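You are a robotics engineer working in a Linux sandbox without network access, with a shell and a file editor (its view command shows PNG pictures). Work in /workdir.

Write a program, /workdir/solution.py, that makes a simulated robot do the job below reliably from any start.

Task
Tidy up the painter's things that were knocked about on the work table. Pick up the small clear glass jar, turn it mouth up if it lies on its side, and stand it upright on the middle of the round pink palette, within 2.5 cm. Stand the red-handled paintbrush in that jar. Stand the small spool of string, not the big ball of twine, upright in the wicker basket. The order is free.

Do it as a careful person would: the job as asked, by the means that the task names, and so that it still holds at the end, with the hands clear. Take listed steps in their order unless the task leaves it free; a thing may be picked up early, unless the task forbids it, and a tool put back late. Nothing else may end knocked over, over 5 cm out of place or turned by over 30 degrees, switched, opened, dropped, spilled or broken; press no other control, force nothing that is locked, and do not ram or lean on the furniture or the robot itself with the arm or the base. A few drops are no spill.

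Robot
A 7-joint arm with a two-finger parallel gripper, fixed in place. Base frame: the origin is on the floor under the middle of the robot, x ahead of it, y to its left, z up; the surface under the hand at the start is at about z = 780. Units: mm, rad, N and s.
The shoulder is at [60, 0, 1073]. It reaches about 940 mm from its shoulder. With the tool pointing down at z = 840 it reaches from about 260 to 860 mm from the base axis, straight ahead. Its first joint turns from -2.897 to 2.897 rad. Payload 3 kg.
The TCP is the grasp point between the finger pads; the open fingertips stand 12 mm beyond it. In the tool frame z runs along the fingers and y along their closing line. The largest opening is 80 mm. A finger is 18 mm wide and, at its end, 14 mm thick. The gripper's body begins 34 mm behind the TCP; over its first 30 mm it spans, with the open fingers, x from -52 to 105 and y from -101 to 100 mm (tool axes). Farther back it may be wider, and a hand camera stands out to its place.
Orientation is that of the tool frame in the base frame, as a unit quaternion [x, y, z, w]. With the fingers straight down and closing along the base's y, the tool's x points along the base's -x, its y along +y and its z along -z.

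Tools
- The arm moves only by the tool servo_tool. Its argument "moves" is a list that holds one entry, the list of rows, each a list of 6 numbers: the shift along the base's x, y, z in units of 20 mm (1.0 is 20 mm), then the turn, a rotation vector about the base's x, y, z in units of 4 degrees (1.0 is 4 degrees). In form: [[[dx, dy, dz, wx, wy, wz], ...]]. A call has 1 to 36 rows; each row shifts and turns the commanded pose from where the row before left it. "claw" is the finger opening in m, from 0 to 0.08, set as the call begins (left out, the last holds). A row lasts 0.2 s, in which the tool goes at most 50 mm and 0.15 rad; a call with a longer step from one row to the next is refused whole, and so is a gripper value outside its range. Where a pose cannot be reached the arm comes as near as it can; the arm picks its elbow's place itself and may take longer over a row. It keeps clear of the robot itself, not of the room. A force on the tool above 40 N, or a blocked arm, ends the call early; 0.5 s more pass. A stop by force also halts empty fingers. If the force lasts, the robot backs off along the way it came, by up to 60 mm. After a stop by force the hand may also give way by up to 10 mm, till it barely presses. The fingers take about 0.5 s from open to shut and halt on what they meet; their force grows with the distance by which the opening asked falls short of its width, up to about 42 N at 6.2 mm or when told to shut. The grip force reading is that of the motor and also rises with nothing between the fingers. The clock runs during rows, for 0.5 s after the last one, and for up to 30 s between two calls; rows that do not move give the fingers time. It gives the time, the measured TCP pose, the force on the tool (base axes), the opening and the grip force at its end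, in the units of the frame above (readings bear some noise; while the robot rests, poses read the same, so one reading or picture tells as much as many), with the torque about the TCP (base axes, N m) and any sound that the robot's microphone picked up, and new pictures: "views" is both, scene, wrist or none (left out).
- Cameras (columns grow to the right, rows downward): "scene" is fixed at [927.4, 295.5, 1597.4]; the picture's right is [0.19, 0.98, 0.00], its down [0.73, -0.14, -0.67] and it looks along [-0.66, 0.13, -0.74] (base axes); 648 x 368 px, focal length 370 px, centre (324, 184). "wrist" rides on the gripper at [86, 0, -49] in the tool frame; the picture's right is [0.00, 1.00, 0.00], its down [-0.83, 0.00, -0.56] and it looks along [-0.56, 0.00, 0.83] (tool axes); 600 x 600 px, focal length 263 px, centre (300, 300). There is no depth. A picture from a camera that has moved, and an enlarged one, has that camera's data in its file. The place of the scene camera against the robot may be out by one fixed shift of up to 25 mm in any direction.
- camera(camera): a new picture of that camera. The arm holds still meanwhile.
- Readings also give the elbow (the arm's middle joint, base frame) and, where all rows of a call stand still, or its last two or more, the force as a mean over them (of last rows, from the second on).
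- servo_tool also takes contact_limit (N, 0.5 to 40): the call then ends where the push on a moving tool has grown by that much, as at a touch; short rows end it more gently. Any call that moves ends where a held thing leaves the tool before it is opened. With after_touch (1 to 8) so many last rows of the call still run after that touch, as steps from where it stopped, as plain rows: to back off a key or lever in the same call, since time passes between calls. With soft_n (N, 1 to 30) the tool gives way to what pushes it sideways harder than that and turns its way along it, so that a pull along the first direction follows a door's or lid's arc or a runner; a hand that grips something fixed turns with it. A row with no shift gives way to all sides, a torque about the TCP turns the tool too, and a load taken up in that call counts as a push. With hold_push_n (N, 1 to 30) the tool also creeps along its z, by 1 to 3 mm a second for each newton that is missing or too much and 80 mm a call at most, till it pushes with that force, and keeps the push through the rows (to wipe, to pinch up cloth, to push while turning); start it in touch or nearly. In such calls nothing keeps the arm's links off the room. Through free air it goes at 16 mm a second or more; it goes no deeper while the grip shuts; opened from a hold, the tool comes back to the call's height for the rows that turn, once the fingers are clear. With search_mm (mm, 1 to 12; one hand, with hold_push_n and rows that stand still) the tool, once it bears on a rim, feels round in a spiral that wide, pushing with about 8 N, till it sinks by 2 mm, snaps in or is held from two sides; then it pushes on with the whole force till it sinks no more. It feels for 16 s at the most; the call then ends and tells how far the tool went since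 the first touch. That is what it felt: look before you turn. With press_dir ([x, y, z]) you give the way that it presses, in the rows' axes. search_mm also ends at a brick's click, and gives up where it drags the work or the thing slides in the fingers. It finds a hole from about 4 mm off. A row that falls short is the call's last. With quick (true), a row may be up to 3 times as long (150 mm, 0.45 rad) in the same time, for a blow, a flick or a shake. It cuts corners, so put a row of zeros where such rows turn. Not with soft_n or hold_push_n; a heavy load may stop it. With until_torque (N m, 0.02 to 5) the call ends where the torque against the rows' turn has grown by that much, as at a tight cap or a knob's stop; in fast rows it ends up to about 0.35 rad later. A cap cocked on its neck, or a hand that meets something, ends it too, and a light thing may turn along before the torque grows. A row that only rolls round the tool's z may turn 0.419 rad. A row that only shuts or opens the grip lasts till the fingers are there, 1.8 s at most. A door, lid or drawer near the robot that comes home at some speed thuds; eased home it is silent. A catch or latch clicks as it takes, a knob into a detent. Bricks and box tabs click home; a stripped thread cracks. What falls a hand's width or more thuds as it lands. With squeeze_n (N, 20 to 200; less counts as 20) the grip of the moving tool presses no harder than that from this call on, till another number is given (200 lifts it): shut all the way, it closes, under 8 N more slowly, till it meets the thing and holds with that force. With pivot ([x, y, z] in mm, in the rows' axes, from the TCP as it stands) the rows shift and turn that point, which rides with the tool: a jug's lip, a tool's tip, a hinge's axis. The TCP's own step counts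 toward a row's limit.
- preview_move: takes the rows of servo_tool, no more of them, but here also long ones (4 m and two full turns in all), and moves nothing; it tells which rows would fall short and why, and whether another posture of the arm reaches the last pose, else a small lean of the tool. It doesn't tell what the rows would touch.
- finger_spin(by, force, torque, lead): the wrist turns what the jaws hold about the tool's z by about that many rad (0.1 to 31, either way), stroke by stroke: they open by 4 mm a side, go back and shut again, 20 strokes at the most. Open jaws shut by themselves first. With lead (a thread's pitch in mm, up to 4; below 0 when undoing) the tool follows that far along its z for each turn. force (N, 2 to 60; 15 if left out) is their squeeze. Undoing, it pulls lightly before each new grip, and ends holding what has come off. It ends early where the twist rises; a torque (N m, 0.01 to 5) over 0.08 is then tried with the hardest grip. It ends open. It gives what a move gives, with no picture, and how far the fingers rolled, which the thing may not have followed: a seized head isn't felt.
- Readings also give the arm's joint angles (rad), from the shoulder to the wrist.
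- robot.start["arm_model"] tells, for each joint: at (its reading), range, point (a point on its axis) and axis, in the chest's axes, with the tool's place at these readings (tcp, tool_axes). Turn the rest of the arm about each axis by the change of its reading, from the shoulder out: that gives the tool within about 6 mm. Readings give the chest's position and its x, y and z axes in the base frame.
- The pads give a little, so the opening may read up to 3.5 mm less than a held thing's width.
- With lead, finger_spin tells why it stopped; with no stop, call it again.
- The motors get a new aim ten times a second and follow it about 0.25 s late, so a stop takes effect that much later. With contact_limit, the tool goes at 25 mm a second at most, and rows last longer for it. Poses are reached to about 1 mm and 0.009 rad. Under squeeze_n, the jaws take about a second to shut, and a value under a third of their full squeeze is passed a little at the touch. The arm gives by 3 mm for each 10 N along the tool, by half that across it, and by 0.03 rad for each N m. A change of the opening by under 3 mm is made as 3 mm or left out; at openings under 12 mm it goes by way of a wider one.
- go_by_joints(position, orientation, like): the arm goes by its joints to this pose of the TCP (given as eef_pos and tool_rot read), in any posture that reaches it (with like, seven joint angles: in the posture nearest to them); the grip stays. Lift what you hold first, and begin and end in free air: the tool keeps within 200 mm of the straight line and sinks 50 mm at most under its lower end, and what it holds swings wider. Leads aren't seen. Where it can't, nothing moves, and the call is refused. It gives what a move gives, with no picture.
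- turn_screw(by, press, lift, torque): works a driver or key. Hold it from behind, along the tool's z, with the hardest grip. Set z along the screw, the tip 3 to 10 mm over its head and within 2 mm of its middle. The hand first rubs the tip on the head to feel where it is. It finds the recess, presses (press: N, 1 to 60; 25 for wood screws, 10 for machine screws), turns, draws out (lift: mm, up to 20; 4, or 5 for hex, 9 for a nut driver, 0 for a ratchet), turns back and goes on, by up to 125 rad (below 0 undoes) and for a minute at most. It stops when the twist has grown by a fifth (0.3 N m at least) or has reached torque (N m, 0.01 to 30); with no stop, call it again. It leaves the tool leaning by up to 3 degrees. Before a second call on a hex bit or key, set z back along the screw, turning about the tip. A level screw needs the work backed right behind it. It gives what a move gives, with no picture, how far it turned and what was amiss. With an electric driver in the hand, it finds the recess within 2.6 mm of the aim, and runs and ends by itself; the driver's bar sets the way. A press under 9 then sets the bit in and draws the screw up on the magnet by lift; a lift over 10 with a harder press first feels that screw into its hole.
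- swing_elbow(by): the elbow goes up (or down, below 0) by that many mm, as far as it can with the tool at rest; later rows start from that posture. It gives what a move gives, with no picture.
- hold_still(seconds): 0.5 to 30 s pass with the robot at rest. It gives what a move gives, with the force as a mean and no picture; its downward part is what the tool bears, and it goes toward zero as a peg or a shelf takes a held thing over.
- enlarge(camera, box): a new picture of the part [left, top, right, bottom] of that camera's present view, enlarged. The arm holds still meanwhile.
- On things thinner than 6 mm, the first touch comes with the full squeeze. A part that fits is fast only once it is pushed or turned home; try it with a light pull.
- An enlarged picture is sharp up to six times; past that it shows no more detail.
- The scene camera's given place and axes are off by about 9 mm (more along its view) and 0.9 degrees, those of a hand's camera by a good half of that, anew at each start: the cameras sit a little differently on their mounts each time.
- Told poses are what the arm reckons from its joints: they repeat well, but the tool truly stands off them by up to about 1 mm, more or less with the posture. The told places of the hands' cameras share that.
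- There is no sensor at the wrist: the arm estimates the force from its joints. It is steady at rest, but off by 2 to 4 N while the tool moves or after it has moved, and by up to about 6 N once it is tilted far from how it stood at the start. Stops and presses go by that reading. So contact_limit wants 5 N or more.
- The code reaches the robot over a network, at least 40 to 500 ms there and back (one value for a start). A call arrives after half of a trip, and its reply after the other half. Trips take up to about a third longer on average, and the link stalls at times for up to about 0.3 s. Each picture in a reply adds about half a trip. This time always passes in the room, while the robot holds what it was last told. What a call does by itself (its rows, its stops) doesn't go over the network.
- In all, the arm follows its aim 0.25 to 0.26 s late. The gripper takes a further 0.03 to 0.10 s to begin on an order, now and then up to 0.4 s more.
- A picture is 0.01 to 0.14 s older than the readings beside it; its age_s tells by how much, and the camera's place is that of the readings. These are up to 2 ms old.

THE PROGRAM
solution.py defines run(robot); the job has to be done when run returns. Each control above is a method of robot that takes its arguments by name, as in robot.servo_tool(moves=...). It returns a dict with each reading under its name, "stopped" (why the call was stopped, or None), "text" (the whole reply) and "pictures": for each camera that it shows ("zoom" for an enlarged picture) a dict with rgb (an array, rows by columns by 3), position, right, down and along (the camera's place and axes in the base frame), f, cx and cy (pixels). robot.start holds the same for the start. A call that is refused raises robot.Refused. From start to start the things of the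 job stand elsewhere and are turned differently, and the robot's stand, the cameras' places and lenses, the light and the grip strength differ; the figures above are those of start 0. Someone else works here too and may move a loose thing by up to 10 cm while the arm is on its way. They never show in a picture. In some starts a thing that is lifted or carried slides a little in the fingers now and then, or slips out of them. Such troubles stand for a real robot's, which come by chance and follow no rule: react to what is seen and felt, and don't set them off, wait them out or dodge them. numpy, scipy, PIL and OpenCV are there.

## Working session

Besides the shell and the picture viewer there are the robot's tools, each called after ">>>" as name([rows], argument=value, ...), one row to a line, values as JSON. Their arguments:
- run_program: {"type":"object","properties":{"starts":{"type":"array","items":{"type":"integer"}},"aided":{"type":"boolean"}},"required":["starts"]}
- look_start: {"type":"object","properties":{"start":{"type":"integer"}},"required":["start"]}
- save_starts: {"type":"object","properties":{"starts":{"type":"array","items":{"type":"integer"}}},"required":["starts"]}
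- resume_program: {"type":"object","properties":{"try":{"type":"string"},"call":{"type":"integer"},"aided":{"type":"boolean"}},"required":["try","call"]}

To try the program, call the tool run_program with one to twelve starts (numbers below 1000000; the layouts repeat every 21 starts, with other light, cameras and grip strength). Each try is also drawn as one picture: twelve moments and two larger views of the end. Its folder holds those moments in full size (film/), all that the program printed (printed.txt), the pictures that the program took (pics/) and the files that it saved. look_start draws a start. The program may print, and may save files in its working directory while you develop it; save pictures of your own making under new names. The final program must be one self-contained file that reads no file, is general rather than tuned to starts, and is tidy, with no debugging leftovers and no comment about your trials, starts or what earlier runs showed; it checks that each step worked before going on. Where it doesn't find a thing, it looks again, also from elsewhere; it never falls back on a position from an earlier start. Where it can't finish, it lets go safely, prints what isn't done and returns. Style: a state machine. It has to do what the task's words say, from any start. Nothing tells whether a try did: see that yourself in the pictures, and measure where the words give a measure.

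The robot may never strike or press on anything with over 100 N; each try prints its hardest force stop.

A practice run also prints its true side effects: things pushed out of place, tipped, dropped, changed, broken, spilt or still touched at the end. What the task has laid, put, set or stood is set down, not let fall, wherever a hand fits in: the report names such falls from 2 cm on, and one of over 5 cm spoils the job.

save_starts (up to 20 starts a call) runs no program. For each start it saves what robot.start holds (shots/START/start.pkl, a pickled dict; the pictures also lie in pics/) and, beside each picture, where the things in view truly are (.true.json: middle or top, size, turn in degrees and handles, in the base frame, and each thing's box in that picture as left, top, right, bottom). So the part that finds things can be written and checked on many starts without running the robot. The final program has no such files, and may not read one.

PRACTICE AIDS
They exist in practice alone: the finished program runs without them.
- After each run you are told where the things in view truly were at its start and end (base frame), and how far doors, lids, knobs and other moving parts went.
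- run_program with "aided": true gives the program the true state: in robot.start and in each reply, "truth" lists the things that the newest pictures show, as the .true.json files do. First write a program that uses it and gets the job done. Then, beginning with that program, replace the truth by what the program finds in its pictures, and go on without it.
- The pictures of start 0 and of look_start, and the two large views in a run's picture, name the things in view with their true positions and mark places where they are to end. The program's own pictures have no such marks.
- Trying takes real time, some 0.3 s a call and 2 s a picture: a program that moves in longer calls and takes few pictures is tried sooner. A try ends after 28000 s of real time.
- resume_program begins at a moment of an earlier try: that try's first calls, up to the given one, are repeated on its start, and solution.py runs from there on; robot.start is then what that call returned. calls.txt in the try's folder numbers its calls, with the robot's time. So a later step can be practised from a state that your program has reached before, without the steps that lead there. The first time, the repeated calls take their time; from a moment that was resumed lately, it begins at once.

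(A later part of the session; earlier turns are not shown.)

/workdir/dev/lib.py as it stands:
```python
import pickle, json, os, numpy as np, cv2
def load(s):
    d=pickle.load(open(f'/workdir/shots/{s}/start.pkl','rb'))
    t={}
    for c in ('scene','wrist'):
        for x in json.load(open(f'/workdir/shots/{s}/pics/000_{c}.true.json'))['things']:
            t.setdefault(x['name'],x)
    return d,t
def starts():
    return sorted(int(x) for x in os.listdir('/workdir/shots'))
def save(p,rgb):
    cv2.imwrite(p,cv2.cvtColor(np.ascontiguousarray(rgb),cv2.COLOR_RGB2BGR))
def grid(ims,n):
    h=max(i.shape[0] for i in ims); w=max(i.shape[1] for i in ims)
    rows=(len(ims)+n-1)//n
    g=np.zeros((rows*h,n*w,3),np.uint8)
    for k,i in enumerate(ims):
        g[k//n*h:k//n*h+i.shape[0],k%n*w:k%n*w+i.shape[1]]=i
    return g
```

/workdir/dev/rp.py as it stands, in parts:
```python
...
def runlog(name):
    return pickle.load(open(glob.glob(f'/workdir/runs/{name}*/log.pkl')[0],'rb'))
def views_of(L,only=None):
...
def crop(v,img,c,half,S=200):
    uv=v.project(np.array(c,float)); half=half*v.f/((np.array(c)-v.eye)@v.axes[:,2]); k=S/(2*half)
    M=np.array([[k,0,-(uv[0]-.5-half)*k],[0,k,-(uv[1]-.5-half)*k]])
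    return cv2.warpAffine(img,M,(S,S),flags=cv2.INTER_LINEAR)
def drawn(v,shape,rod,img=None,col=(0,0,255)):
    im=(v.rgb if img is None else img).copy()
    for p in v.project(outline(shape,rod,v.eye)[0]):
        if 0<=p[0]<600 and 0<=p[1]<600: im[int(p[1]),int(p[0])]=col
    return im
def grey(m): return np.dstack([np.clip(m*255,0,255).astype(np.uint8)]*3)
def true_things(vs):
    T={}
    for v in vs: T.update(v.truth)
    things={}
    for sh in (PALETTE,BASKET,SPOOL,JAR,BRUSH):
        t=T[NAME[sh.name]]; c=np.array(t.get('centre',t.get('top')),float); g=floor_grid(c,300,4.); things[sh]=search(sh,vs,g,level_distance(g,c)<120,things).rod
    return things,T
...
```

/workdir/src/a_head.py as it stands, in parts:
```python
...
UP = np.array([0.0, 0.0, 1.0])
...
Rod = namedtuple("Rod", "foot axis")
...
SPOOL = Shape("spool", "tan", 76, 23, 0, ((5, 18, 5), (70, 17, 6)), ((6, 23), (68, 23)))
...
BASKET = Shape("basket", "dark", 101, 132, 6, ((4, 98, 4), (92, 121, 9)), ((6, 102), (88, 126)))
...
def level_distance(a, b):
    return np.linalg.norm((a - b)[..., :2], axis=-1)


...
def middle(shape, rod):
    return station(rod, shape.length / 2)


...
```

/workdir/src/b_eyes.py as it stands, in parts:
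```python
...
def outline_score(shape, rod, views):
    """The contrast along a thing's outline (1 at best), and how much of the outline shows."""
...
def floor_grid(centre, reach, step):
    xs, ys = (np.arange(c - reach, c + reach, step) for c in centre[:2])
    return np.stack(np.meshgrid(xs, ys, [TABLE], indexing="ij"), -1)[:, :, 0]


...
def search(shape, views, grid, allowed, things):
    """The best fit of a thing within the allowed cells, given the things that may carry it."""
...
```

```bash
cd /workdir && sed -n 1,330p src/d_job.py
```

```text
# ------------------------------------------------------------------------------------ motion

class Interrupted(Exception):
    """A move did not go as it was meant to."""


class FellShort(Interrupted):
    """The arm could not take the pose that it was sent to."""


class Hand:
    """Moves the tool, works the fingers and takes the pictures."""

    MAX_ROWS, REST = 36, [0.0] * 6
    TWIST = np.array([1, 0, 1, 0, 0, 0, -1])

    def __init__(self, robot, shoulder):
        self.robot, self.reply = robot, robot.start
        self.heading = (bearing(np.array(self.reply["eef_pos"]) - shoulder) + np.pi
                        - self.joints[6])
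        self.mount = Mount()
        self.view = View(self.reply, self.mount.error, (230, 190, 95))
        self.mount.learn(self.view)

    @property
    def joints(self):
        return np.array(self.reply["joint angles"])

    @property
    def opening(self):
        return self.reply["width"]

    @property
    def pose(self):
        x, y, z = Rotation.from_quat(self.reply["tool_rot"]).as_matrix().T
        heading = self.heading + wrap(np.arctan2(y[0], -y[1]) - self.heading)
        return np.array([*self.reply["eef_pos"], heading, np.arctan2(-x[2], -z[2])])

    def rows(self, poses):
        places = np.vstack([self.reply["eef_pos"], poses[:, :3]])
        turns = Rotation.concatenate([Rotation.from_quat([self.reply["tool_rot"]]),
                                      Rotation.from_matrix(tool_axes(poses))])
        return np.c_[np.diff(places, axis=0) / 20,
                     (turns[1:] * turns[:-1].inv()).as_rotvec(degrees=True) / 4].tolist()

    def call(self, control, **arguments):
        """Run a control that moves the arm. Tells why it was stopped, if it was."""
        heading, twist = self.pose[3], self.joints @ self.TWIST
        try:
            self.reply = control(**arguments)
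        except self.robot.Refused as refusal:
            raise Interrupted(str(refusal)) from refusal
        self.heading = heading + self.joints @ self.TWIST - twist
        return self.reply["stopped"]

    def servo(self, rows, **options):
        return self.call(self.robot.servo_tool, moves=[rows], **options)

    def raise_elbow(self):
        self.call(self.robot.swing_elbow, by=150)

    def go_by_joints(self, pose, like):
        orientation = Rotation.from_matrix(tool_axes(pose)).as_quat()
        if stopped := self.call(self.robot.go_by_joints, position=pose[:3].tolist(),
                                orientation=orientation.tolist(), like=np.array(like).tolist()):
            raise Interrupted(stopped)
        self.heading = pose[3]

    def can_follow(self, path):
        try:
            preview = self.robot.preview_move(moves=[self.rows(thinned(path, self.MAX_ROWS))])
        except self.robot.Refused:
            return False
        return not str(preview.get("would fall short", "")).startswith("row")

    def level_fingers(self):
        """Take out the roll that a move which fell short may have left."""
        roll = np.array(self.rows(self.pose[None])[0])
        if count := int(np.linalg.norm(roll)):
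            self.servo([(roll / count).tolist()] * count)

    def glide(self, path, stride=32.0, **options):
        """Go along a path, by at most about this many mm in a row."""
        self.level_fingers()
        path = np.vstack([self.pose, path])
        poses = resampled(path, int(path_marks(path)[-1] / stride) + 2, eased=True)
        for part in np.array_split(poses, (len(poses) - 1) // self.MAX_ROWS + 1):
            if stopped := self.servo(self.rows(part), **options):
                raise Interrupted(stopped)
            if path_marks(np.array([self.pose, part[-1]]))[-1] > 14:
                raise FellShort("the arm fell short")

    def feel_to(self, pose, stride, limit=7.0):
        """Creep to a pose, but stop at a touch. Tells how many mm were left."""
        path = np.vstack([self.pose, pose])
        count = min(int(path_marks(path)[-1] / stride) + 1, self.MAX_ROWS)
        self.servo(self.rows(resampled(path, count)), contact_limit=limit)
        return np.linalg.norm(self.pose[:3] - pose[:3])

    def set_fingers(self, opening, rows=3):
        self.servo([self.REST] * rows, claw=opening / 1000)

    def look(self):
        self.reply = {**self.reply, **self.robot.camera(camera="wrist")}
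        self.view = View(self.reply, self.mount.error, self.view.table)
        return self.view


# ----------------------------------------------------------------------------------- the job

class State(Enum):
    SURVEY = auto()
    CHOOSE = auto()
    INSPECT = auto()
    PREPARE = auto()
    APPROACH = auto()
    GRASP = auto()
    CARRY = auto()
    ALIGN = auto()
    SET_DOWN = auto()
    PUT_BACK = auto()
    LET_GO = auto()
    RELEASE = auto()
    CLEAR_WAY = auto()
    PUSH = auto()
    RECOVER = auto()
    UNWIND = auto()
    FINISH = auto()
    END = auto()


AFTER_TROUBLE = {State.RECOVER: State.UNWIND, State.UNWIND: State.LET_GO,
                 State.PUT_BACK: State.LET_GO, State.LET_GO: State.FINISH}
NEAR_STOPS = ((-0.6, 430, 480, -0.2), (-0.1, 520, 480, 0), (0.1, 320, 480, -0.33),
              (0.6, 430, 480, -0.2))
FAR_STOPS = tuple((turn, 620, 420, -0.05) for turn in (-0.5, 0.05, 0.45, 0.8))
SIDE_STOPS = ((-1.1, 460, 480, -0.15), (-0.35, 590, 480, 0.05), (0.35, 590, 480, 0.05),
              (1.1, 460, 480, -0.15))
GOOD_SCORE = {PALETTE: 0.3, BASKET: 0.5, BRUSH: 0.35, JAR: 0.4, SPOOL: 0.5}
WORDS = {SPOOL: "the spool does not stand in the basket",
         JAR: "the jar does not stand on the middle of the palette",
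         BRUSH: "the brush does not stand in the jar"}


class Job:
    MAX_TRIES, MAX_CARRIES, MAX_TROUBLES = 12, 5, 30

    def __init__(self, robot):
        self.arm = Arm(robot.start)
        self.hand = Hand(robot, self.arm.shoulder)
        self.centre = self.work_centre(robot.start)
        self.things, self.proper_places, self.views, self.tries = {}, {}, [], Counter()
        self.planner = self.shape = self.plan = self.load = None
        self.fallen = set()
        self.carries = self.troubles = 0

    def run(self):
        state = State.SURVEY
        while state is not State.END:
            try:
                state = getattr(self, state.name.lower())()
            except (Interrupted, LookupError, ValueError, cv2.error) as trouble:
                print(f"{state.name.lower()} was interrupted: {trouble}")
                self.troubles += 1
                state = AFTER_TROUBLE.get(state, State.RECOVER)

    def work_centre(self, start):
        """Where to begin looking: toward the pink in the scene picture, or under the hand."""
        picture, point = start["pictures"]["scene"], np.array(start["eef_pos"])
        table = table_colour(picture["rgb"])
        if table is not None:
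            count, _, stats, middles = cv2.connectedComponentsWithStats(
                (colour_maps(picture["rgb"], table)["pink"] > 230).astype(np.uint8))
            if count > 1:
                column, row = middles[1 + np.argmax(stats[1:, cv2.CC_STAT_AREA])]
                ray = (picture["f"] * picture["along"] + (column - picture["cx"]) * picture["right"]
                       + (row - picture["cy"]) * picture["down"])
                pink = picture["position"] + ray * (TABLE - picture["position"][2]) / ray[2]
                if level_distance(pink, self.arm.shoulder) < 900:
                    point = pink
        return self.arm.shoulder + 500 * level(bearing(point - self.arm.shoulder))

    def travel(self, goal, **options):
        start = self.hand.pose
        if self.load:
            self.hand.glide(self.planner.route(start, goal, self.load, 20), 24, **options)
        elif self.planner:
            self.hand.glide(self.planner.route(start, goal), **options)
        else:
            self.hand.glide(self.arm.arc(start, goal, 9), **options)

    def look_from(self, eye, lean, outside=False):
        """Take a picture, with the camera on the robot's side of the hand or on the outside."""
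        heading = bearing(eye - self.arm.shoulder) + np.pi * (1 + outside)
        pose = np.array([*eye, heading, lean])
        pose[:3] -= tool_axes(pose) @ CAMERA
        with contextlib.suppress(FellShort):
            self.travel(self.planner.lifted_clear(pose) if self.planner else pose,
                        claw=FULL_OPENING / 1000)
        view = self.hand.look()
        self.hand.mount.learn(view)
        view.remount(self.hand.mount.error)
        self.views.append(view)
        return view

    def eye_over(self, azimuth, distance, height):
        return np.append((self.arm.shoulder + distance * level(azimuth))[:2], TABLE + height)

    def sweep(self, stops):
        """Look from high up, at stops given as (turn from the centre, distance, height, lean)."""
        ahead = bearing(self.centre - self.arm.shoulder)
        if bearing(self.hand.pose[:3] - self.arm.shoulder) > ahead:
            stops = stops[::-1]
        for turn, distance, height, lean in stops:
            self.look_from(self.eye_over(ahead + turn, distance, height), lean)

    def look_closely(self, shape):
        """Two near views of a thing, one from either side; other sides at each new try."""
        rod, retry = self.things[shape], self.tries[self.shape] - 1
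        point, height = middle(shape, rod), 340 if shape is BASKET else 250
        outward = level(bearing(point - self.arm.shoulder))
        along_it = shape in (JAR, SPOOL) and abs(rod.axis[2]) < 0.7
        aside = bearing(rod.axis) if along_it else bearing(outward) + np.pi / 2
        aside = (70 + 25 * min(retry, 2)) * level(aside + 1.1 * retry)
        if shape in LOOSE and is_in_basket(shape, self.things):
            point, height, aside = middle(BASKET, self.things[BASKET]), 300, 0.6 * aside
        elif shape is SPOOL and along_it:
            aside = 180 * level(bearing(rod.axis))
        far = level_distance(point, self.arm.shoulder) > 680
        views = []
        for side in sorted((-1, 1), key=lambda s: s * aside @ (point - self.hand.pose[:3])):
            rel = point + side * aside - self.arm.shoulder
            distance = np.clip(level_distance(rel, 0) - 20, 290, 850 if far else 620)
            eye = self.eye_over(bearing(rel), distance, height)
            slope = np.arctan2((point - eye) @ outward, height)
            lean = -0.45 if far else np.clip(slope - 0.33, -0.35, 0.2)
            views.append(self.look_from(eye, lean, far))
        return views

    def find_all(self):
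        grid = floor_grid(self.centre, Room.REACH, 4.0)
        on_table = ndimage.binary_dilation(table_top(self.views, grid), iterations=3)
        before, self.things = self.things, {}
        for shape in (PALETTE, BASKET, SPOOL, JAR, BRUSH):
            allowed = level_distance(grid, self.arm.shoulder) < (1050 if shape is BASKET else 830)
            if shape is SPOOL and BASKET in self.things:
                allowed |= level_distance(grid, self.things[BASKET].foot) < 80
            found = search(shape, self.views, grid, on_table & allowed, self.things)
            if shape in before:
                again = refit(shape, before[shape], self.views, self.things)
                far = found.rod and level_distance(found.rod.foot, again.rod.foot) > 200
                if again.score > max(found.score - (0.25 if far else 0.03), GOOD_SCORE[shape]):
                    found = again
            if found.score > GOOD_SCORE[shape]:
                self.things[shape] = found.rod

    def find_again(self, shape, views, tolerance=0.0):
        """Update a thing from near views. Tells how far it has moved, or None if it is gone."""
        rod, single = self.things[shape], len(views) == 1
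        found = refit(shape, rod, views, self.things)
        if not single or found.score < 0.6:
            grid = floor_grid(middle(shape, rod), 150 + shape.length / 2 + shape.radius, 4.0)
            other = search(shape, views, grid, level_distance(grid, middle(shape, rod)) < 160,
                           self.things)
            if other.score > (max(found.score + 0.1, 0.55) if single else found.score + 0.01):
                found = other
        if found.score < GOOD_SCORE[shape]:
            return None
        moved = displacement(shape, found.rod, rod)
        if moved > tolerance:
            self.things[shape] = found.rod
        return moved

    def is_home(self, shape):
        if shape not in self.things or HOME_OF[shape] not in self.things:
            return False
        rod, base = self.things[shape], self.things[HOME_OF[shape]]
        off = level_distance(rod.foot, base.foot)
        if shape is BRUSH:
            at_rim = station(rod, (JAR.length - JAR.floor) / max(rod.axis[2], 0.1))
            return is_upright(base) and max(off, level_distance(at_rim, base.foot)) < JAR.radius + 4
        return is_upright(rod) and off < (80 if shape is SPOOL else 19)

    def is_done(self, shape):
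        """A thing that fell into its place is still set down by hand, if the hand fits in."""
        return self.is_home(shape) and (shape is BRUSH or shape not in self.fallen)

    def is_due(self, shape):
        """Whether a thing can be moved now. The brush has to be out while the jar is moved."""
        if shape not in self.things or HOME_OF[shape] not in self.things:
            return False
        if shape is BRUSH:
            return self.is_done(JAR) != self.is_done(BRUSH)
        return not self.is_done(shape) and not (shape is JAR and self.is_home(BRUSH))

    def is_to_be_fished(self):
        return self.is_due(SPOOL) and is_in_basket(SPOOL, self.things)

    def out_of_place(self):
        """The palette if a falling thing has knocked it away, the basket if it was drawn near."""
        return [shape for shape, place in self.proper_places.items() if shape in self.things
                and level_distance(self.things[shape].foot, place.foot) > 30]

    def in_the_way(self, *places):
        """The other loose things that lie close to any of these places."""
        return [shape for shape in LOOSE if shape in self.things and shape is not self.shape
                and distance_to(shape, self.things[shape], np.array(places)).min() < 70]

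    def map_room(self):
        earlier = self.planner and self.planner.room
        self.planner = Planner(self.arm, Room(self.views, self.centre, self.things, earlier))

    def survey(self):
        self.views = []
        self.sweep(NEAR_STOPS)
        if not self.planner:
            self.sweep(FAR_STOPS)
        self.find_all()
        if len(self.things) < len(SHAPES):
            self.sweep(SIDE_STOPS)
            self.find_all()
        self.map_room()
        return State.CHOOSE

    def choose(self):
        self.proper_places = {shape: self.proper_places[shape] for shape in self.out_of_place()}
        fishing = self.is_to_be_fished() and self.tries[SPOOL] < self.MAX_TRIES
        for self.shape in self.proper_places:
            if self.tries[self.shape] < self.MAX_TRIES and not (fishing and self.shape is BASKET):
```

```bash
cd /workdir && sed -n 331,620p src/d_job.py; cat src/z_dev.py
```

```text
                return State.CLEAR_WAY
        due = [shape for shape in LOOSE
               if self.is_due(shape) and self.tries[shape] < self.MAX_TRIES]
        if not due:
            self.tries[None] += 1
            unsure = len(self.things) < len(SHAPES) and self.tries[None] < 2
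            return State.SURVEY if unsure else State.FINISH
        self.shape = min(due, key=lambda shape: self.tries[shape] // 3)
        self.tries[self.shape] += 1
        return State.INSPECT

    def inspect(self):
        for shape in (HOME_OF[self.shape], self.shape):
            if self.find_again(shape, self.look_closely(shape)) is None:
                del self.things[shape]
                return State.SURVEY
        if not self.is_due(self.shape):
            return State.CHOOSE
        self.map_room()
        return State.PREPARE

    def first_possible(self, ways):
        return next((plan for plan, path in itertools.islice(ways, 12)
                     if self.hand.can_follow(path)), None)

    def prepare(self):
        """Plan to take the thing home; else to clear its way, or to lay it somewhere handier."""
        near = self.in_the_way(*(middle(shape, self.things[shape])
                                 for shape in (self.shape, HOME_OF[self.shape])))
        errands = [(shape, False) for shape in near if not self.is_home(shape)]
        errands.append((self.shape, False))
        if self.shape is not BRUSH or self.is_done(JAR):
            errands.insert(0, (self.shape, True))
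        for self.shape, home in errands:
            self.plan = self.first_possible(
                self.planner.plans(self.shape, home, self.hand.pose, self.hand.joints))
            if self.plan:
                return State.APPROACH
        if self.shape is SPOOL and self.is_to_be_fished() and BASKET not in self.proper_places:
            self.plan = self.first_possible(self.planner.pulls(self.hand.pose, self.hand.joints))
            if self.plan:
                self.shape, self.proper_places[BASKET] = BASKET, self.things[BASKET]
                return State.PUSH
        return State.CHOOSE

    def approach(self):
        rod = self.things[self.shape]
        self.travel(backed(self.plan.grasp, STAND_OFF), claw=OPENING[self.shape] / 1000)
        moved = self.find_again(self.shape, [self.hand.look()])
        if moved is None or moved > 8:
            self.withdraw(0)
            return State.SURVEY
        shift = middle(self.shape, self.things[self.shape]) - middle(self.shape, rod)
        self.plan = self.plan._replace(grasp=shifted(self.plan.grasp, shift * (1, 1, 0)))
        return State.GRASP

    def holds(self):
        play = 18 if self.shape is SPOOL else 7
        return abs(self.hand.opening - 2 * self.shape.flank[0][1]) < play

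    def grasp(self):
        self.hand.glide(backed(self.plan.grasp, 60), 12)
        self.reach(backed(self.plan.grasp, 36))
        expected = rod_in_tool(self.hand.pose, self.things[self.shape])
        found = fit_in_hand(self.shape, expected, self.hand.look())
        if not found or np.linalg.norm(middle(self.shape, found)
                                       - middle(self.shape, expected)) > 12:
            raise Interrupted("the thing is not before the fingers")
        self.reach(self.plan.grasp)
        self.hand.set_fingers(0, 5)
        if not self.holds():
            raise Interrupted(f"the fingers closed to {self.hand.opening} mm")
        self.load, self.carries = self.plan.load, 0
        self.hand.glide(shifted(self.hand.pose, 20 * UP), 8)
        self.check_hold()
        loose = self.shape is not BRUSH and self.slide() > 12 and self.tries[self.shape] < 8
        stays = self.plan.home and (loose or self.is_home(self.shape))
        return State.PUT_BACK if stays else State.CARRY

    def slide(self):
        """How far the held thing lies from where the plan has it in the fingers."""
        return displacement(self.shape, self.load.hold, self.plan.load.hold)

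    def reach(self, pose):
        if self.hand.feel_to(pose, 4.5) > 4:
            raise Interrupted(self.hand.reply["stopped"] or "the arm fell short")

    def check_hold(self):
        """Look at the held thing and learn how it sits in the fingers now."""
        view = self.hand.look()
        if not self.holds():
            raise Interrupted("the thing has left the fingers")
        bristles_hide_it = self.shape is BRUSH and self.load.hold.axis[0] > 0
        if not bristles_hide_it:
            play = 0.01 if self.shape is BRUSH else 15.0
            self.load = Load(self.shape, fit_in_hand(*self.load, view, play) or self.load.hold)
        view.hide(self.shape, rod_in_world(self.hand.pose, self.load.hold))

    def sight_of_home(self, poses):
        """How much of the rim of the thing's home shows from poses, and how steeply."""
        base, view = HOME_OF[self.shape], self.hand.view
        rim = (rim_points(base, self.things[base]) - poses[:, None, :3]) @ tool_axes(poses)
        sight = tool_axes(poses)[:, 2, None] @ unit(CAMERA - rim.mean(1))[..., None]
        return view.sees(view.project(view.tcp + rim @ view.tool.T)).mean(1), sight[:, 0, 0]

    def lookout(self):
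        """A pose near the hover from which the camera sees the thing's home."""
        hover = self.planner.hover(self.plan)
        ahead, aside = level(hover[3]), level(hover[3] + np.pi / 2)
        poses = hover + np.array([
            (*(a * ahead + b * aside + up * UP), 0, tilt * (self.plan.grasp[4] - hover[4]))
            for a, b, up, tilt in itertools.product(range(-150, 151, 50), (-70, 0, 70),
                                                    (0, 40, 80), (0, 0.5, 0.75, 1))])
        seen, steep = self.sight_of_home(poses)
        fussy = HOME_OF[self.shape] is JAR
        cost = (np.linalg.norm((poses - hover) * (1, 1, 2, 0, 100), axis=1) / 100
                + 12 * ramp(seen, 1.0 if fussy else 0.55, 0) + 12 * fussy * (1 - steep))
        points = to_world(poses, np.vstack([HAND, surface_points(*self.load)]))
        cost += tightness(self.planner.room.gap(points, [self.shape]), 15)
        best = np.argsort(cost)[:20]
        poses, cost = self.planner.with_strain(poses[best], cost[best], self.hand.pose,
                                               self.hand.joints)
        return poses[np.argmin(cost)] if len(poses) else hover

    def home_has_moved(self):
        """Look for the held thing's home, if it is in view."""
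        if not self.plan.home or self.sight_of_home(self.hand.pose[None])[0] < 0.4:
            return False
        moved = self.find_again(HOME_OF[self.shape], [self.hand.view], 10)
        if moved is None and self.tries[self.shape] < 3:
            self.carries = self.MAX_CARRIES
            raise Interrupted("the place to set it on is gone")
        return moved is not None and moved > 10

    def keep_or_replan(self, moved):
        """Plan the setting down anew, if the home has moved or the thing has slid."""
        if moved or self.slide() > 3:
            plan = self.first_possible(self.planner.replans(self.plan._replace(load=self.load),
                                                            self.hand.pose, self.hand.joints))
            if plan is None and (moved or self.slide() > 13):
                raise Interrupted("no way to set it down")
            self.plan = plan or self.plan

    def is_hovering(self):
        return path_marks(np.array([self.hand.pose, self.planner.hover(self.plan)]))[-1] < 12

    def carry(self):
        self.carries += 1
        if self.carries > self.MAX_CARRIES:
            return State.PUT_BACK
        self.travel(self.lookout() if self.plan.home else self.planner.hover(self.plan))
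        self.check_hold()
        moved = self.home_has_moved()
        if self.plan.home and self.shape is BRUSH and not self.is_home(JAR):
            return State.PUT_BACK
        self.keep_or_replan(moved)
        if moved:
            return State.CARRY
        return State.SET_DOWN if self.is_hovering() else State.ALIGN

    def align(self):
        self.travel(self.planner.hover(self.plan))
        self.check_hold()
        moved = self.shape is not BRUSH and self.home_has_moved()
        self.keep_or_replan(moved)
        if moved:
            return State.CARRY
        if not self.is_hovering():
            self.travel(self.planner.hover(self.plan))
        return State.SET_DOWN

    def set_down(self):
        """Go down until the thing bears on something, about where it should."""
        if self.shape is SPOOL and self.plan.home:
            self.hand.glide(shifted(self.plan.setting, 50 * UP), 13)
        in_jar = self.shape is BRUSH and self.plan.home
        self.reach(shifted(self.plan.setting, (45 if in_jar else 14) * UP))
        for _ in range(2):
            if self.hand.feel_to(shifted(self.plan.setting, -16 * UP), 1.5, 6) < 21:
                break
        if not self.holds():
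            raise Interrupted("the thing has left the fingers")
        return State.RELEASE

    def put_back(self):
        if level_distance(self.hand.pose[:3], self.plan.grasp[:3]) > 5:
            self.travel(shifted(self.plan.grasp, 40 * UP))
        self.hand.feel_to(shifted(self.plan.grasp, -3 * UP), 2)
        return State.RELEASE

    def withdraw(self, retreat):
        way = self.planner.way_out(self.hand.pose, retreat)
        self.hand.glide(way[:2], 14)
        self.hand.glide(way[2:])
        if abs(self.hand.joints[2]) > 1.2:
            with contextlib.suppress(Interrupted):
                self.hand.go_by_joints(way[-1], self.arm.rest_joints(way[-1]))

    def release(self):
        self.things[self.shape] = rod_in_world(self.hand.pose, self.load.hold)
        self.hand.set_fingers(OPENING[self.shape], 5)
        self.load = None
        self.fallen.discard(self.shape)
        self.withdraw(RETREAT[self.shape])
        return State.SURVEY

    def clear_way(self):
        """Plan to slide a thing back to its place, or first to move what lies in its way."""
        shape, place = self.shape, self.proper_places[self.shape]
        self.tries[shape] += 1
        if self.find_again(shape, self.look_closely(shape)) is None:
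            return State.SURVEY
        self.map_room()
        now, goal = self.things[shape].foot, place.foot
        pose, joints = self.hand.pose, self.hand.joints
        blockers = shape is PALETTE and self.in_the_way(now, (now + goal) / 2, goal)
        self.plan = not blockers and self.first_possible(
            self.planner.pushes(shape, goal, pose, joints))
        if self.plan:
            return State.PUSH
        planner = Planner(self.arm, self.planner.room.with_thing(shape._replace(name=""), place))
        behind = now + (shape.radius + 30) * unit(now - goal)
        for self.shape in reversed(blockers or self.in_the_way(behind)):
            self.plan = self.first_possible(planner.plans(self.shape, False, pose, joints))
            if self.plan:
                return State.APPROACH
        self.tries[shape] += 2
        return State.CHOOSE

    def push(self):
        self.travel(backed(self.plan.grasp, 40), claw=OPENING[self.shape] / 1000)
        self.reach(self.plan.grasp)
        self.hand.feel_to(self.plan.setting, 4.5, 12)
        away = unit(self.plan.grasp[:3] - self.plan.setting[:3])
        self.hand.glide(shifted(self.hand.pose, 8 * away), 4)
        self.withdraw(STAND_OFF)
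        return State.SURVEY

    def recover(self):
        if self.troubles > self.MAX_TROUBLES:
            return State.LET_GO
        if self.load and self.holds():
            self.hand.glide(self.planner.lifted_clear(self.hand.pose, self.load), 10)
            return State.CARRY
        if self.load:
            self.fallen.add(self.shape)
            if PALETTE in self.things:
                self.proper_places.setdefault(PALETTE, self.things[PALETTE])
        self.load = None
        self.hand.set_fingers(OPENING.get(self.shape, FULL_OPENING))
        if self.planner:
            self.withdraw(50)
        return State.SURVEY

    def unwind(self):
        """Get the arm out of a posture in which it is stuck."""
        self.hand.raise_elbow()
        rise = max(TABLE + 300 - self.hand.pose[2], 0)
        with contextlib.suppress(FellShort):
            self.hand.glide(shifted(self.hand.pose, rise * UP), 14)
        if self.load and self.holds():
            return State.CARRY
        rest = self.arm.rest_pose(self.hand.pose)
        self.hand.go_by_joints(rest, self.arm.rest_joints(rest))
        return State.SURVEY

    def let_go(self):
        """The last resort: lower what is held until it bears on something, and leave it."""
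        if self.load and self.holds():
            self.hand.feel_to(shifted(self.hand.pose, (TABLE - self.hand.pose[2]) * UP), 4)
            self.hand.set_fingers(OPENING[self.shape], 5)
        self.load = None
        self.hand.glide(backed(self.hand.pose, STAND_OFF), 14)
        return State.FINISH if self.troubles > self.MAX_TROUBLES else State.RECOVER

    def finish(self):
        left = [f"the {shape.name} fell into its place" if self.is_home(shape) else WORDS[shape]
                for shape in LOOSE if not self.is_done(shape)]
        left += [f"the {shape.name} is not back in its place" for shape in self.out_of_place()]
        print("Not done: " + "; ".join(left) if left else "Done.")
        return State.END


def run(robot):
    Job(robot).run()


# ======================= development harness (not part of the final program) =======================
import pickle as _pk, time as _tm, traceback as _tb, os as _os
np.set_printoptions(precision=2, suppress=True, linewidth=220)
_NAME = {'jar': 'brush jar', 'spool': 'string spool', 'brush': 'wash brush', 'palette': 'round palette', 'basket': 'wicker basket'}
_LOG, _TRUTH, _LINES = [], {}, []
_MODEL = {'at': [1.23255, -0.32079, 0.23684, 2.21168, 0.07871, 1.2411, 1.43571], 'range': [[-2.86234, 2.86234], [-1.72788, 1.72788], [-2.86234, 2.86234], [0.10472, 3.03687], [-2.86234, 2.86234], [-0.57596, 3.12414], [-3.64774, 2.07694]], 'point': [[60.0, 0.0, 0.0], [60.0, 0.0, 0.0], [26.9, -94.0, 299.9], [33.9, -15.8, 325.2], [81.3, 371.4, 279.5], [81.3, 371.4, 279.5], [93.4, 458.8, 172.7]], 'axis': [[0.0, 0.0, 1.0], [-0.9433, 0.3319, 0.0], [-0.1047, -0.2975, 0.949], [-0.9909, 0.1126, -0.074], [0.1305, 0.9378, -0.3216], [-0.9904, 0.138, 0.0005], [-0.0002, 0.0023, -1.0]], 'slides': [False, False, False, False, False, False, False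], 'tcp': [93.4, 459.0, 72.7], 'tool_axes': [[-1.0, 0.0034, 0.0002], [0.0034, 1.0, 0.0023], [-0.0002, 0.0023, -1.0]]}
def _say(*a):
    _LINES.append(' '.join(str(x) for x in a))
    if _os.environ.get('DEVOUT'): print(_LINES[-1])
class _Rec:
    def __init__(s, robot):
        s._r, s.start, s.Refused = robot, robot.start, robot.Refused
        if 'arm_model' not in s.start or 'wrist' not in s.start['pictures'] or 'scene' not in s.start['pictures']:
            p = {**robot.camera(camera='scene')['pictures'], **robot.camera(camera='wrist')['pictures']}
            s.start = {'arm_model': _MODEL, **s.start, 'pictures': p}
        _LOG.append(('start', {}, s.start)); s._note(s.start)
    def _note(s, r):
        for t in r.get('truth') or []:
            if t['name'] in _NAME.values() or t['name'] == 'wash brush jar':
                if t['name'] == 'wicker basket' and 'centre' in t: continue
                _TRUTH[t['name']] = t
    def __getattr__(s, n):
        def call(**k):
            try: r = getattr(s._r, n)(**k)
            except s.Refused as e:
                _LOG.append((n, k, str(e))); _say('   REFUSED', n, e); raise
            _LOG.append((n, k, r)); s._note(r)
            if n == 'servo_tool' and (r['stopped'] or 'contact_limit' in k or not np.any(k['moves'][0])):
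                _say(f"   #{len(_LOG)-1} t={r['clock']} z={r['eef_pos'][2]} w={r['width']} ff={r['finger_force']} F={r['contact_force']} q={np.array(r['joint angles'])}", (r['stopped'] or '')[:110])
            if n in ('go_by_joints', 'swing_elbow'): _say('   JOINTS', n, np.array(r['joint angles']), r['eef_pos'], r['stopped'])
            if 'out of reach' in r['text']: _say('   SHORT', [l for l in r['text'].split('\n') if 'out of reach' in l][0][48:])
            if 'sound' in r['text']: _say('   SOUND', [l for l in r['text'].split('\n') if 'sound' in l])
            if n == 'preview_move' and 'would fall short: row' in r['text']: _say('   preview', r['text'][17:110])
            return r
        return call
def _err(shape, rod):
    t = _TRUTH.get(_NAME[shape.name])
    if not t or rod is None: return ''
    return f"err {(middle(shape, rod) - t['centre']) if 'centre' in t else (rod.foot - t['top'])[:2]} tilt{t.get('tilt')}".replace('  ', ' ')
def _wrap(cls, name, after=None, before=None):
    f = getattr(cls, name)
    def g(self, *a, **k):
        if before: before(self, *a)
        t = _tm.process_time()
        try: r = f(self, *a, **k)
        except Interrupted as e:
            _say('   !!', name, e); raise
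        except Exception:
            _say('   !!EXC', _tb.format_exc()); raise
        if after: after(self, r, _tm.process_time() - t, *a)
        return r
    setattr(cls, name, g)
for _s in State:
    if _s is not State.END:
        _wrap(Job, _s.name.lower(), before=lambda j, n=_s.name: _say(f"{n} #{len(_LOG)-1} t={j.hand.reply['clock']}", j.shape.name if j.shape else ''))
_search, _refit = search, refit
def search(shape, views, *a):
    r = _search(shape, views, *a)
    _say(f'   search {shape.name} {r.score:.2f} seen {r.seen:.1f}', *((middle(shape, r.rod).round(0), r.rod.axis, _err(shape, r.rod)) if r.rod else ())); return r
def refit(shape, rod, views, *a):
    r = _refit(shape, rod, views, *a)
    _say(f'   refit {shape.name} {r.score:.2f} seen {r.seen:.1f}', middle(shape, r.rod).round(0), r.rod.axis, _err(shape, r.rod)); return r
def _plan(j, p, dt, *a):
    if p and p.load is None: _say(f'   push cost {p.cost:.1f}', p.grasp, p.setting)
    elif p: _say(f'   plan cost {p.cost:.1f} {p.load.shape.name} home={p.home} g={p.grasp[:3].round(0)}{np.degrees(p.grasp[3:]).round(0)} s={p.setting[:3].round(0)}{np.degrees(p.setting[3:]).round(0)} hold={p.load.hold.foot.round(1)}')
    else: _say('   no plan')
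_wrap(Job, 'first_possible', _plan)
_fih = fit_in_hand
def fit_in_hand(shape, hold, v, *a):
    h = _fih(shape, hold, v, *a); w = lambda h: Rod(v.tcp + v.tool @ h.foot, v.tool @ h.axis)
    if h is None: _say('   hold NONE', _err(shape, w(hold)))
    else: _say('   hold', f'sc {outline_score(shape, w(h), [HeldView(v)])[0]:.2f} d={displacement(shape, h, hold):.0f}', h.foot.round(0), f'{np.degrees(np.arctan2(-h.axis[0], -h.axis[2])):.1f}', f'w={v.opening}', 'at', v.tcp.round(0), _err(shape, w(h)), f'mine{np.degrees(np.arccos(w(h).axis[2])):.0f}')
    return h
_wrap(Hand, 'glide', before=lambda h, path, *a: _say(f'   carry top {np.atleast_2d(path)[:, 2].max() - 780:.0f}') if a == (24,) else None)
_run = run
def run(robot):
    try: _run(_Rec(robot))
    except Exception:
        _say(_tb.format_exc()); print(_tb.format_exc()[-600:])
    finally:
        if not _os.environ.get('DEVOUT'):
            open('dev.txt', 'w').write('\n'.join(_LINES) + '\n'); _pk.dump(_LOG, open('log.pkl', 'wb'))
```

```bash
cd /workdir && cat dev/rp.py; cat dev/ed.py; cat dev/hook_drop.py; cat dev/hook_drop2.py; grep -n "" runs/025_start36/dev.txt | sed -n 25,100p | cut -c1-200
```

```text
"""offline helpers: load a run's log and rebuild its views"""
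import sys,time,glob; sys.path.insert(0,'/workdir/dev')
from lib import *
exec(''.join(open(f'/workdir/src/{n}.py').read() for n in ('a_head','b_eyes','c_plan','d_job')))
np.set_printoptions(precision=2,suppress=True,linewidth=200)
NAME={'jar':'brush jar','spool':'string spool','brush':'wash brush','palette':'round palette','basket':'wicker basket'}
def runlog(name):
    return pickle.load(open(glob.glob(f'/workdir/runs/{name}*/log.pkl')[0],'rb'))
def views_of(L,only=None):
    m=Mount(); V={}; last=None; table=(230,190,95)
    for k,(n,a,r) in enumerate(L):
        if isinstance(r,str) or n=='preview_move': continue
        last={**(last or {}),**r}
        if n in('start','camera') and 'wrist' in r['pictures']:
            if only is not None and k not in only and len(m.views)>=m.ENOUGH_VIEWS: continue
            v=View(last,m.error,table); table=v.table; m.learn(v); v.truth={t['name']:t for t in r.get('truth') or []}; V[k]=v
    for v in V.values(): v.remount(m.error)
    return V
def crop(v,img,c,half,S=200):
    uv=v.project(np.array(c,float)); half=half*v.f/((np.array(c)-v.eye)@v.axes[:,2]); k=S/(2*half)
    M=np.array([[k,0,-(uv[0]-.5-half)*k],[0,k,-(uv[1]-.5-half)*k]])
    return cv2.warpAffine(img,M,(S,S),flags=cv2.INTER_LINEAR)
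def drawn(v,shape,rod,img=None,col=(0,0,255)):
    im=(v.rgb if img is None else img).copy()
    for p in v.project(outline(shape,rod,v.eye)[0]):
        if 0<=p[0]<600 and 0<=p[1]<600: im[int(p[1]),int(p[0])]=col
    return im
def grey(m): return np.dstack([np.clip(m*255,0,255).astype(np.uint8)]*3)
def true_things(vs):
    T={}
    for v in vs: T.update(v.truth)
    things={}
    for sh in (PALETTE,BASKET,SPOOL,JAR,BRUSH):
        t=T[NAME[sh.name]]; c=np.array(t.get('centre',t.get('top')),float); g=floor_grid(c,300,4.); things[sh]=search(sh,vs,g,level_distance(g,c)<120,things).rod
    return things,T
def room_image(room,k=3):
    h=((room.clutter<0)*np.arange(1,33)*8).max(2); im=cv2.applyColorMap(np.clip(h,0,255).astype(np.uint8),cv2.COLORMAP_TURBO)[...,::-1].copy(); im[(h==0)&(room.inland[...,0]>0)]=255
    im=cv2.resize(im,None,fx=k,fy=k,interpolation=0)
    for sh,r in room.things.items():
        p=(middle(sh,r)-room.origin)/8*k; cv2.circle(im,(int(p[1]),int(p[0])),int(sh.radius/8*k),(255,0,255),1)
    return im
def pose_of(r,shoulder):
    x,y,z=Rotation.from_quat(r['tool_rot']).as_matrix().T; q=r['joint angles']
    h=bearing(np.array(r['eef_pos'])-shoulder)+np.pi-q[6]
    return np.array([*r['eef_pos'],h+wrap(np.arctan2(y[0],-y[1])-h),np.arctan2(-x[2],-z[2])])
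import re
def spans_of(name):
    d=glob.glob(f'/workdir/runs/{name}*')[0]; L=runlog(name); s=0; spans=[]
    for n,k in re.findall(r'^(SURVEY|PREPARE) #(\d+)',open(d+'/dev.txt').read(),re.M):
        if n=='SURVEY': s=int(k)
        else: spans.append([i for i in range(s,int(k)+1) if L[i][0]=='camera'])
    return L,spans
def scene_at(name,i):
    L,spans=spans_of(name); sp=spans[i]; V=views_of(L[:sp[-1]+1],sp); vs=[V[k] for k in sp]; things,T=true_things(vs)
    arm=Arm(L[0][2]); centre=arm.shoulder+500*level(bearing(things[PALETTE].foot-arm.shoulder)); r=L[sp[-1]-1][2]
    return vs,things,arm,centre,pose_of(r,arm.shoulder),np.array(r['joint angles'])
def room_pic(room,vs,k=2):
    im=room_image(room,k)
    for v in vs:
        p=(v.eye-room.origin)/8*k; cv2.circle(im,(int(p[1]),int(p[0])),2,(0,0,0),-1)
    return im
def cached_scene(name,i,fix=None):
    import os; f=f'/tmp/c_{name}_{i}.pkl'
    if not os.path.exists(f):
        vs,things,arm,centre,pose,J=scene_at(name,i)
        if fix: fix(vs,things)
        pickle.dump((Room(vs,centre,things).__dict__,runlog(name)[0][2],pose,J),open(f,'wb'))
    d,st,pose,J=pickle.load(open(f,'rb')); room=Room.__new__(Room); room.__dict__=d
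    room.things={next(s for s in SHAPES if s.name==k.name):v for k,v in room.things.items()}
    return Planner(Arm(st),room),pose,J
def show_plans(P,shape,pose,J,n=4):
    for home in (True,False):
        t=time.time()
        for p,path in itertools.islice(P.plans(shape,home,pose,J),n): print(p.cost.round(1),p.grasp[:3].round(),np.degrees(p.grasp[3:]).round(),p.setting[:3].round(),np.degrees(p.setting[3:]).round(),path[:,2].max().round(),path_marks(path)[-1].round())
        print('home',home,f'{time.time()-t:.1f}s')
A,B,C,D,Z=(f'/workdir/src/{n}.py' for n in ('a_head','b_eyes','c_plan','d_job','z_dev'))
def sub(path,old,new):
    s=open(path).read()
    assert s.count(old)==1,(path,old,s.count(old))
    open(path,'w').write(s.replace(old,new))
def between(path,a,b,new):
    s=open(path).read(); i=s.index(a); j=s.index(b,i) if b else len(s)
    open(path,'w').write(s[:i]+new+s[j:])

# ---- dev experiment: drop the spool into the basket on purpose so that it tips, and do the spool only
_rng = np.random.default_rng(); _drops = [1]
_set_down, _is_due = Job.set_down, Job.is_due
def _dropping(j):
    if j.shape is SPOOL and j.plan.home and _drops[0] > 0:
        _drops[0] -= 1
        out = bearing(j.hand.pose[:3] - j.arm.shoulder)
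        j.hand.glide(shifted(j.hand.pose, 40 * UP - 35 * level(out)), 10)
        w = level(out - np.pi / 2 + _rng.uniform(-1.5, 1.5)) * -_rng.uniform(52, 66) / 4 / 9
        j.hand.servo([[0, 0, 0, *w]] * 9)
        j.hand.set_fingers(80, 4)
        j.hand.servo([[-.2 * np.cos(out), -.2 * np.sin(out), 0.3, *-w]] * 9)
        raise Interrupted('dropped on purpose')
    return _set_down(j)
Job.set_down = _dropping
Job.is_due = lambda j, s: s is SPOOL and _is_due(j, s)

# ---- dev experiment: drop spool and brush into their homes on purpose
_rng = np.random.default_rng(); _drops = {SPOOL: 1, BRUSH: 1}
_set_down = Job.set_down
def _dropping(j):
    if j.plan.home and _drops.get(j.shape):
        _drops[j.shape] -= 1
        if j.shape is SPOOL:
            j.hand.glide(shifted(j.hand.pose, 15 * UP - 20 * level(bearing(j.hand.pose[:3] - j.arm.shoulder))), 10)
            w = level(_rng.uniform(0, 6.28)) * _rng.uniform(10, 25) / 4 / 5
            j.hand.servo([[0, 0, 0, *w]] * 5)
            j.hand.set_fingers(80, 4)
            j.hand.servo([[0, 0, 0.3, *-w]] * 5)
        else:
            j.hand.set_fingers(40, 4)
            if not RESET_BRUSH: j.load = None
        raise Interrupted('dropped on purpose')
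    return _set_down(j)
Job.set_down = _dropping
RESET_BRUSH = False
25:   hold sc 0.99 d=1 [-27.  -0.  65.] -22.2 w=44.8 at [843. 230. 978.] err [ 0.37 0.94 -0.84] tilt1 mine1
26:   refit basket 0.75 seen 0.6 [927. 237. 830.] [0. 0. 1.] err [1.59 0.34] tiltNone
27:ALIGN #36 t=85.4 spool
28:   carry top 198
29:   hold sc 0.99 d=0 [-28.  -0.  65.] -22.3 w=44.8 at [894. 229. 978.] err [ 0.49 0.11 -0.79] tilt0 mine1
30:   refit basket 0.72 seen 0.7 [927. 237. 830.] [0. 0. 1.] err [ 2.08 -0.35] tiltNone
31:   SHORT row 3 (row 3: the arm is stretched; short by 1.0 mm and 0.105 rad)
32:   #41 t=93.9 z=1018.0 w=80.0 ff=0.1 F=[-0.1, 0.9, -2.3] q=[ 0.17  1.15  0.35  0.45 -0.32  1.4  -2.8 ] 
33:RECOVER #42 t=96.8 spool
34:   #43 t=98.2 z=1071.6 w=80.0 ff=0.1 F=[-1.8, 1.6, -2.0] q=[ 0.76  0.6  -0.66  1.57 -1.64  0.14 -1.22] 
35:SURVEY #46 t=108.2 spool
36:   search palette 0.74 seen 4.0 [465. 271. 786.] [0. 0. 1.] err [ 0.4 -0.66 0. ] tilt0
37:   refit palette 0.74 seen 4.0 [465. 271. 786.] [0. 0. 1.] err [ 0.4 -0.67 0. ] tilt0
38:   search basket 0.97 seen 2.0 [921. 236. 830.] [0. 0. 1.] err [-3.81 -0.73] tiltNone
39:   refit basket 0.97 seen 2.0 [921. 236. 830.] [0. 0. 1.] err [-3.77 -0.72] tiltNone
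40:   search spool 0.49 seen 1.7 [861. 225. 824.] [0. 0. 1.] err [ 2.72 -0.95 0. ] tilt0
41:   refit spool 0.01 seen 3.2 [310. 404. 818.] [0. 0. 1.] err [-548.2  177.64  -6. ] tilt0
42:   search jar 0.77 seen 4.0 [484. 214. 820.] [-0.03  0.96  0.27] err [-0.93 0.69 1.2 ] tilt75
43:   refit jar 0.77 seen 4.0 [484. 214. 821.] [-0.03  0.96  0.28] err [-1.09 0.52 1.81] tilt75
44:   search brush 0.98 seen 2.6 [301. 181. 787.] [0.49 0.87 0.  ] err [-0.27 0.09 1.05] tilt0
45:   refit brush 0.98 seen 2.6 [301. 181. 787.] [0.49 0.87 0.  ] err [-0.27 0.09 1.05] tilt0
46:   search palette 0.73 seen 4.6 [465. 271. 786.] [0. 0. 1.] err [-0.01 -0.9  0. ] tilt0
47:   refit palette 0.73 seen 4.6 [465. 271. 786.] [0. 0. 1.] err [-0.01 -0.9  0. ] tilt0
48:   search basket 0.95 seen 3.3 [922. 236. 830.] [0. 0. 1.] err [-3.36 -0.94] tiltNone
49:   refit basket 0.95 seen 3.3 [922. 236. 830.] [0. 0. 1.] err [-3.35 -0.93] tiltNone
50:   search spool 0.44 seen 3.0 [861. 225. 824.] [0. 0. 1.] err [ 2.92 -0.86 0. ] tilt0
51:   search jar 0.76 seen 4.5 [484. 214. 820.] [-0.02  0.97  0.25] err [-0.67 0.66 0.69] tilt75
52:   refit jar 0.76 seen 4.5 [484. 213. 820.] [-0.02  0.96  0.27] err [-0.81 0.49 1.32] tilt75
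53:   search brush 0.98 seen 2.6 [301. 181. 787.] [0.49 0.87 0.  ] err [-0.27 0.09 1.05] tilt0
54:   refit brush 0.98 seen 2.6 [301. 181. 787.] [0.49 0.87 0.  ] err [-0.27 0.09 1.05] tilt0
55:CHOOSE #62 t=140.5 spool
56:SURVEY #62 t=140.5 spool
57:   search palette 0.73 seen 4.0 [465. 271. 786.] [0. 0. 1.] err [ 0.27 -0.65 0. ] tilt0
58:   refit palette 0.73 seen 4.0 [465. 271. 786.] [0. 0. 1.] err [ 0.27 -0.66 0. ] tilt0
59:   search basket 0.97 seen 1.9 [921. 237. 830.] [0. 0. 1.] err [-3.86 -0.43] tiltNone
60:   refit basket 0.97 seen 1.9 [921. 237. 830.] [0. 0. 1.] err [-3.82 -0.41] tiltNone
61:   search spool 0.49 seen 1.6 [861. 225. 824.] [0. 0. 1.] err [ 2.68 -0.64 0. ] tilt0
62:   search jar 0.77 seen 4.0 [484. 214. 820.] [-0.03  0.96  0.27] err [-1.04 0.71 1.33] tilt75
63:   refit jar 0.77 seen 4.0 [484. 214. 821.] [-0.03  0.96  0.29] err [-1.21 0.54 1.99] tilt75
64:   search brush 0.98 seen 2.6 [301. 181. 787.] [0.49 0.87 0.  ] err [-0.14 0.33 0.98] tilt0
65:   refit brush 0.98 seen 2.6 [301. 181. 787.] [0.49 0.87 0.  ] err [-0.14 0.33 0.98] tilt0
66:   search palette 0.72 seen 4.5 [465. 271. 786.] [0. 0. 1.] err [-0.11 -0.83 0. ] tilt0
67:   refit palette 0.72 seen 4.5 [465. 271. 786.] [0. 0. 1.] err [-0.11 -0.83 0. ] tilt0
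68:   search basket 0.95 seen 3.3 [922. 236. 830.] [0. 0. 1.] err [-3.41 -0.62] tiltNone
69:   refit basket 0.95 seen 3.3 [922. 236. 830.] [0. 0. 1.] err [-3.38 -0.58] tiltNone
70:   search spool 0.47 seen 2.9 [861. 225. 824.] [0. 0. 1.] err [ 3.03 -0.62 0. ] tilt0
71:   search jar 0.76 seen 4.5 [484. 214. 820.] [-0.02  0.97  0.25] err [-0.76 0.72 0.83] tilt75
72:   refit jar 0.77 seen 4.5 [484. 214. 820.] [-0.02  0.96  0.27] err [-0.88 0.51 1.49] tilt75
73:   search brush 0.98 seen 2.6 [301. 181. 787.] [0.49 0.87 0.  ] err [-0.14 0.33 0.98] tilt0
74:   refit brush 0.98 seen 2.6 [301. 181. 787.] [0.49 0.87 0.  ] err [-0.14 0.33 0.98] tilt0
75:CHOOSE #78 t=179.2 spool
76:FINISH #78 t=179.2 spool
```

```bash
cd /workdir && cat > /tmp/t5.py <<'E'
exec(open('/workdir/dev/rp.py').read())
L=runlog('025_start36'); ks=[k for k in range(46,62) if L[k][0]=='camera']
V=views_of(L[:63],ks); rod=Rod(np.array([858.,226,786]),UP)
ims=[np.vstack([crop(V[k],drawn(V[k],SPOOL,rod),middle(SPOOL,rod),110,200),crop(V[k],grey(V[k].maps['tan']/255),middle(SPOOL,rod),110,200)]) for k in ks]
print([ (k,np.round(outline_score(SPOOL,rod,[V[k]]),2)) for k in ks])
cv2.imwrite('/tmp/a.png',np.hstack(ims)[...,::-1])
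E
python3 /tmp/t5.py
```

```text
[(48, array([0.23, 0.69])), (50, array([0.59, 1.  ])), (52, array([0., 0.])), (54, array([0., 0.])), (56, array([0., 0.])), (58, array([0., 0.])), (60, array([0.5, 1. ]))]
```

View /tmp/a.png

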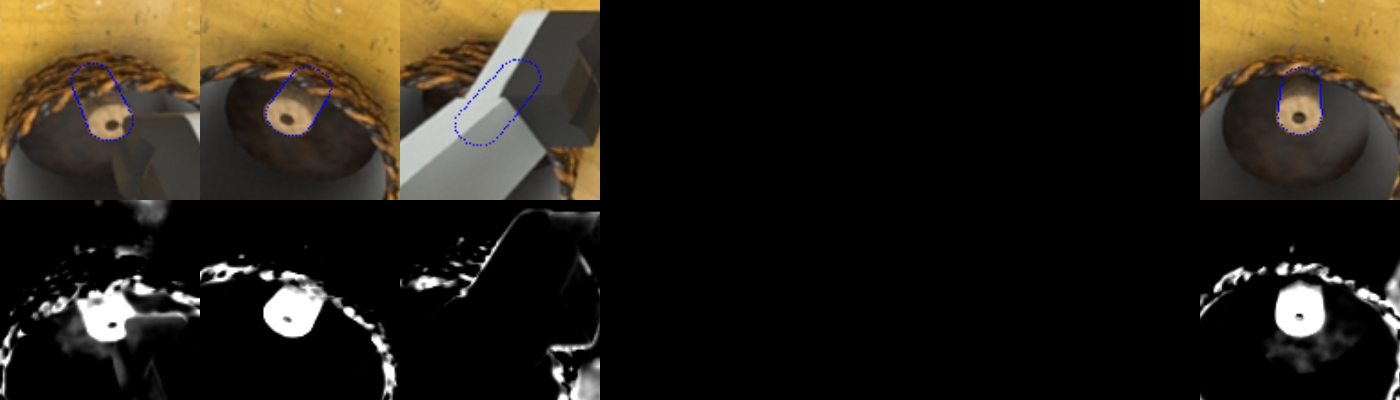

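```bash
cd /workdir && ls runs | tr '\n' ' ' | fold -w 200 | tail -12; cat > /tmp/t6.py <<'E'
exec(open('/workdir/dev/rp.py').read())
import os
names=sys.argv[1:]
for name in names:
    d=glob.glob(f'/workdir/runs/{name}*')[0]
    L=runlog(name); txt=open(d+'/dev.txt').read()
    k=int(re.search(r'^CHOOSE #(\d+)',txt,re.M)[1]); ks=[i for i in range(k+1) if L[i][0]=='camera']
    V=views_of(L[:k+1],ks); vs=[V[i] for i in ks]; things,T=true_things(vs)
    b=things[BASKET].foot; g=floor_grid(b,300,4.)
    out=[]
    for sub in (vs,vs[:4]):
        f=search(SPOOL,sub,g,level_distance(g,b)<110,things)
        out.append((round(float(f.score),2),None if f.rod is None else int(level_distance(middle(SPOOL,f.rod),b))))
    print(name,out,flush=True)
E
python3 /tmp/t6.py 020_start63 020_start64 020_start65 020_start66 020_start67 020_start68 025_start21 025_start22 025_start24 025_start25 025_start36
```

```text
003_start0 004_start11 004_start15 004_start4 005_start4 006_start11 006_start15 006_start4 007_start0 007_start1 007_start2 007_start3 007_start4 007_start5 008_start0 008_start10 008_start12 008_sta
rt6 008_start7 008_start8 009_start13 009_start14 009_start16 009_start17 009_start6 009_start7 010_start13 011_start13 012_start16 012_start18 012_start19 012_start20 014_start13 014_start14 014_star
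t17 014_start19 014_start7 015_start40 015_start41 015_start42 015_start43 015_start44 015_start45 015_start46 015_start49 016_start40 017_start47 017_start48 017_start50 017_start52 017_start53 017_s
tart54 017_start55 017_start56 017_start57 017_start58 017_start59 017_start60 018_start48 018_start53 018_start57 018_start60 018_start61 018_start62 019_start44 020_start63 020_start64 020_start65 0
20_start66 020_start67 020_start68 021_start68 022_start0 022_start1 022_start2 022_start3 022_start4 022_start8 023_start1 023_start12 023_start3 023_start8 024_start0 024_start1 024_start15 024_star
t2 024_start3 024_start4 025_start21 025_start22 025_start24 025_start25 025_start36 020_start63 [(0.0, None), (0.0, None)]
020_start64 [(0.0, None), (0.0, None)]
020_start65 [(0.0, None), (0.0, None)]
020_start66 [(0.0, None), (0.0, None)]
020_start67 [(0.0, None), (0.0, None)]
020_start68 [(0.0, None), (0.0, None)]
025_start21 [(0.0, None), (0.0, None)]
025_start22 [(0.0, None), (0.11, 99)]
025_start24 [(0.0, None), (0.0, None)]
025_start25 [(0.0, None), (0.0, None)]
025_start36 [(0.0, None), (-0.01, 75)]
```

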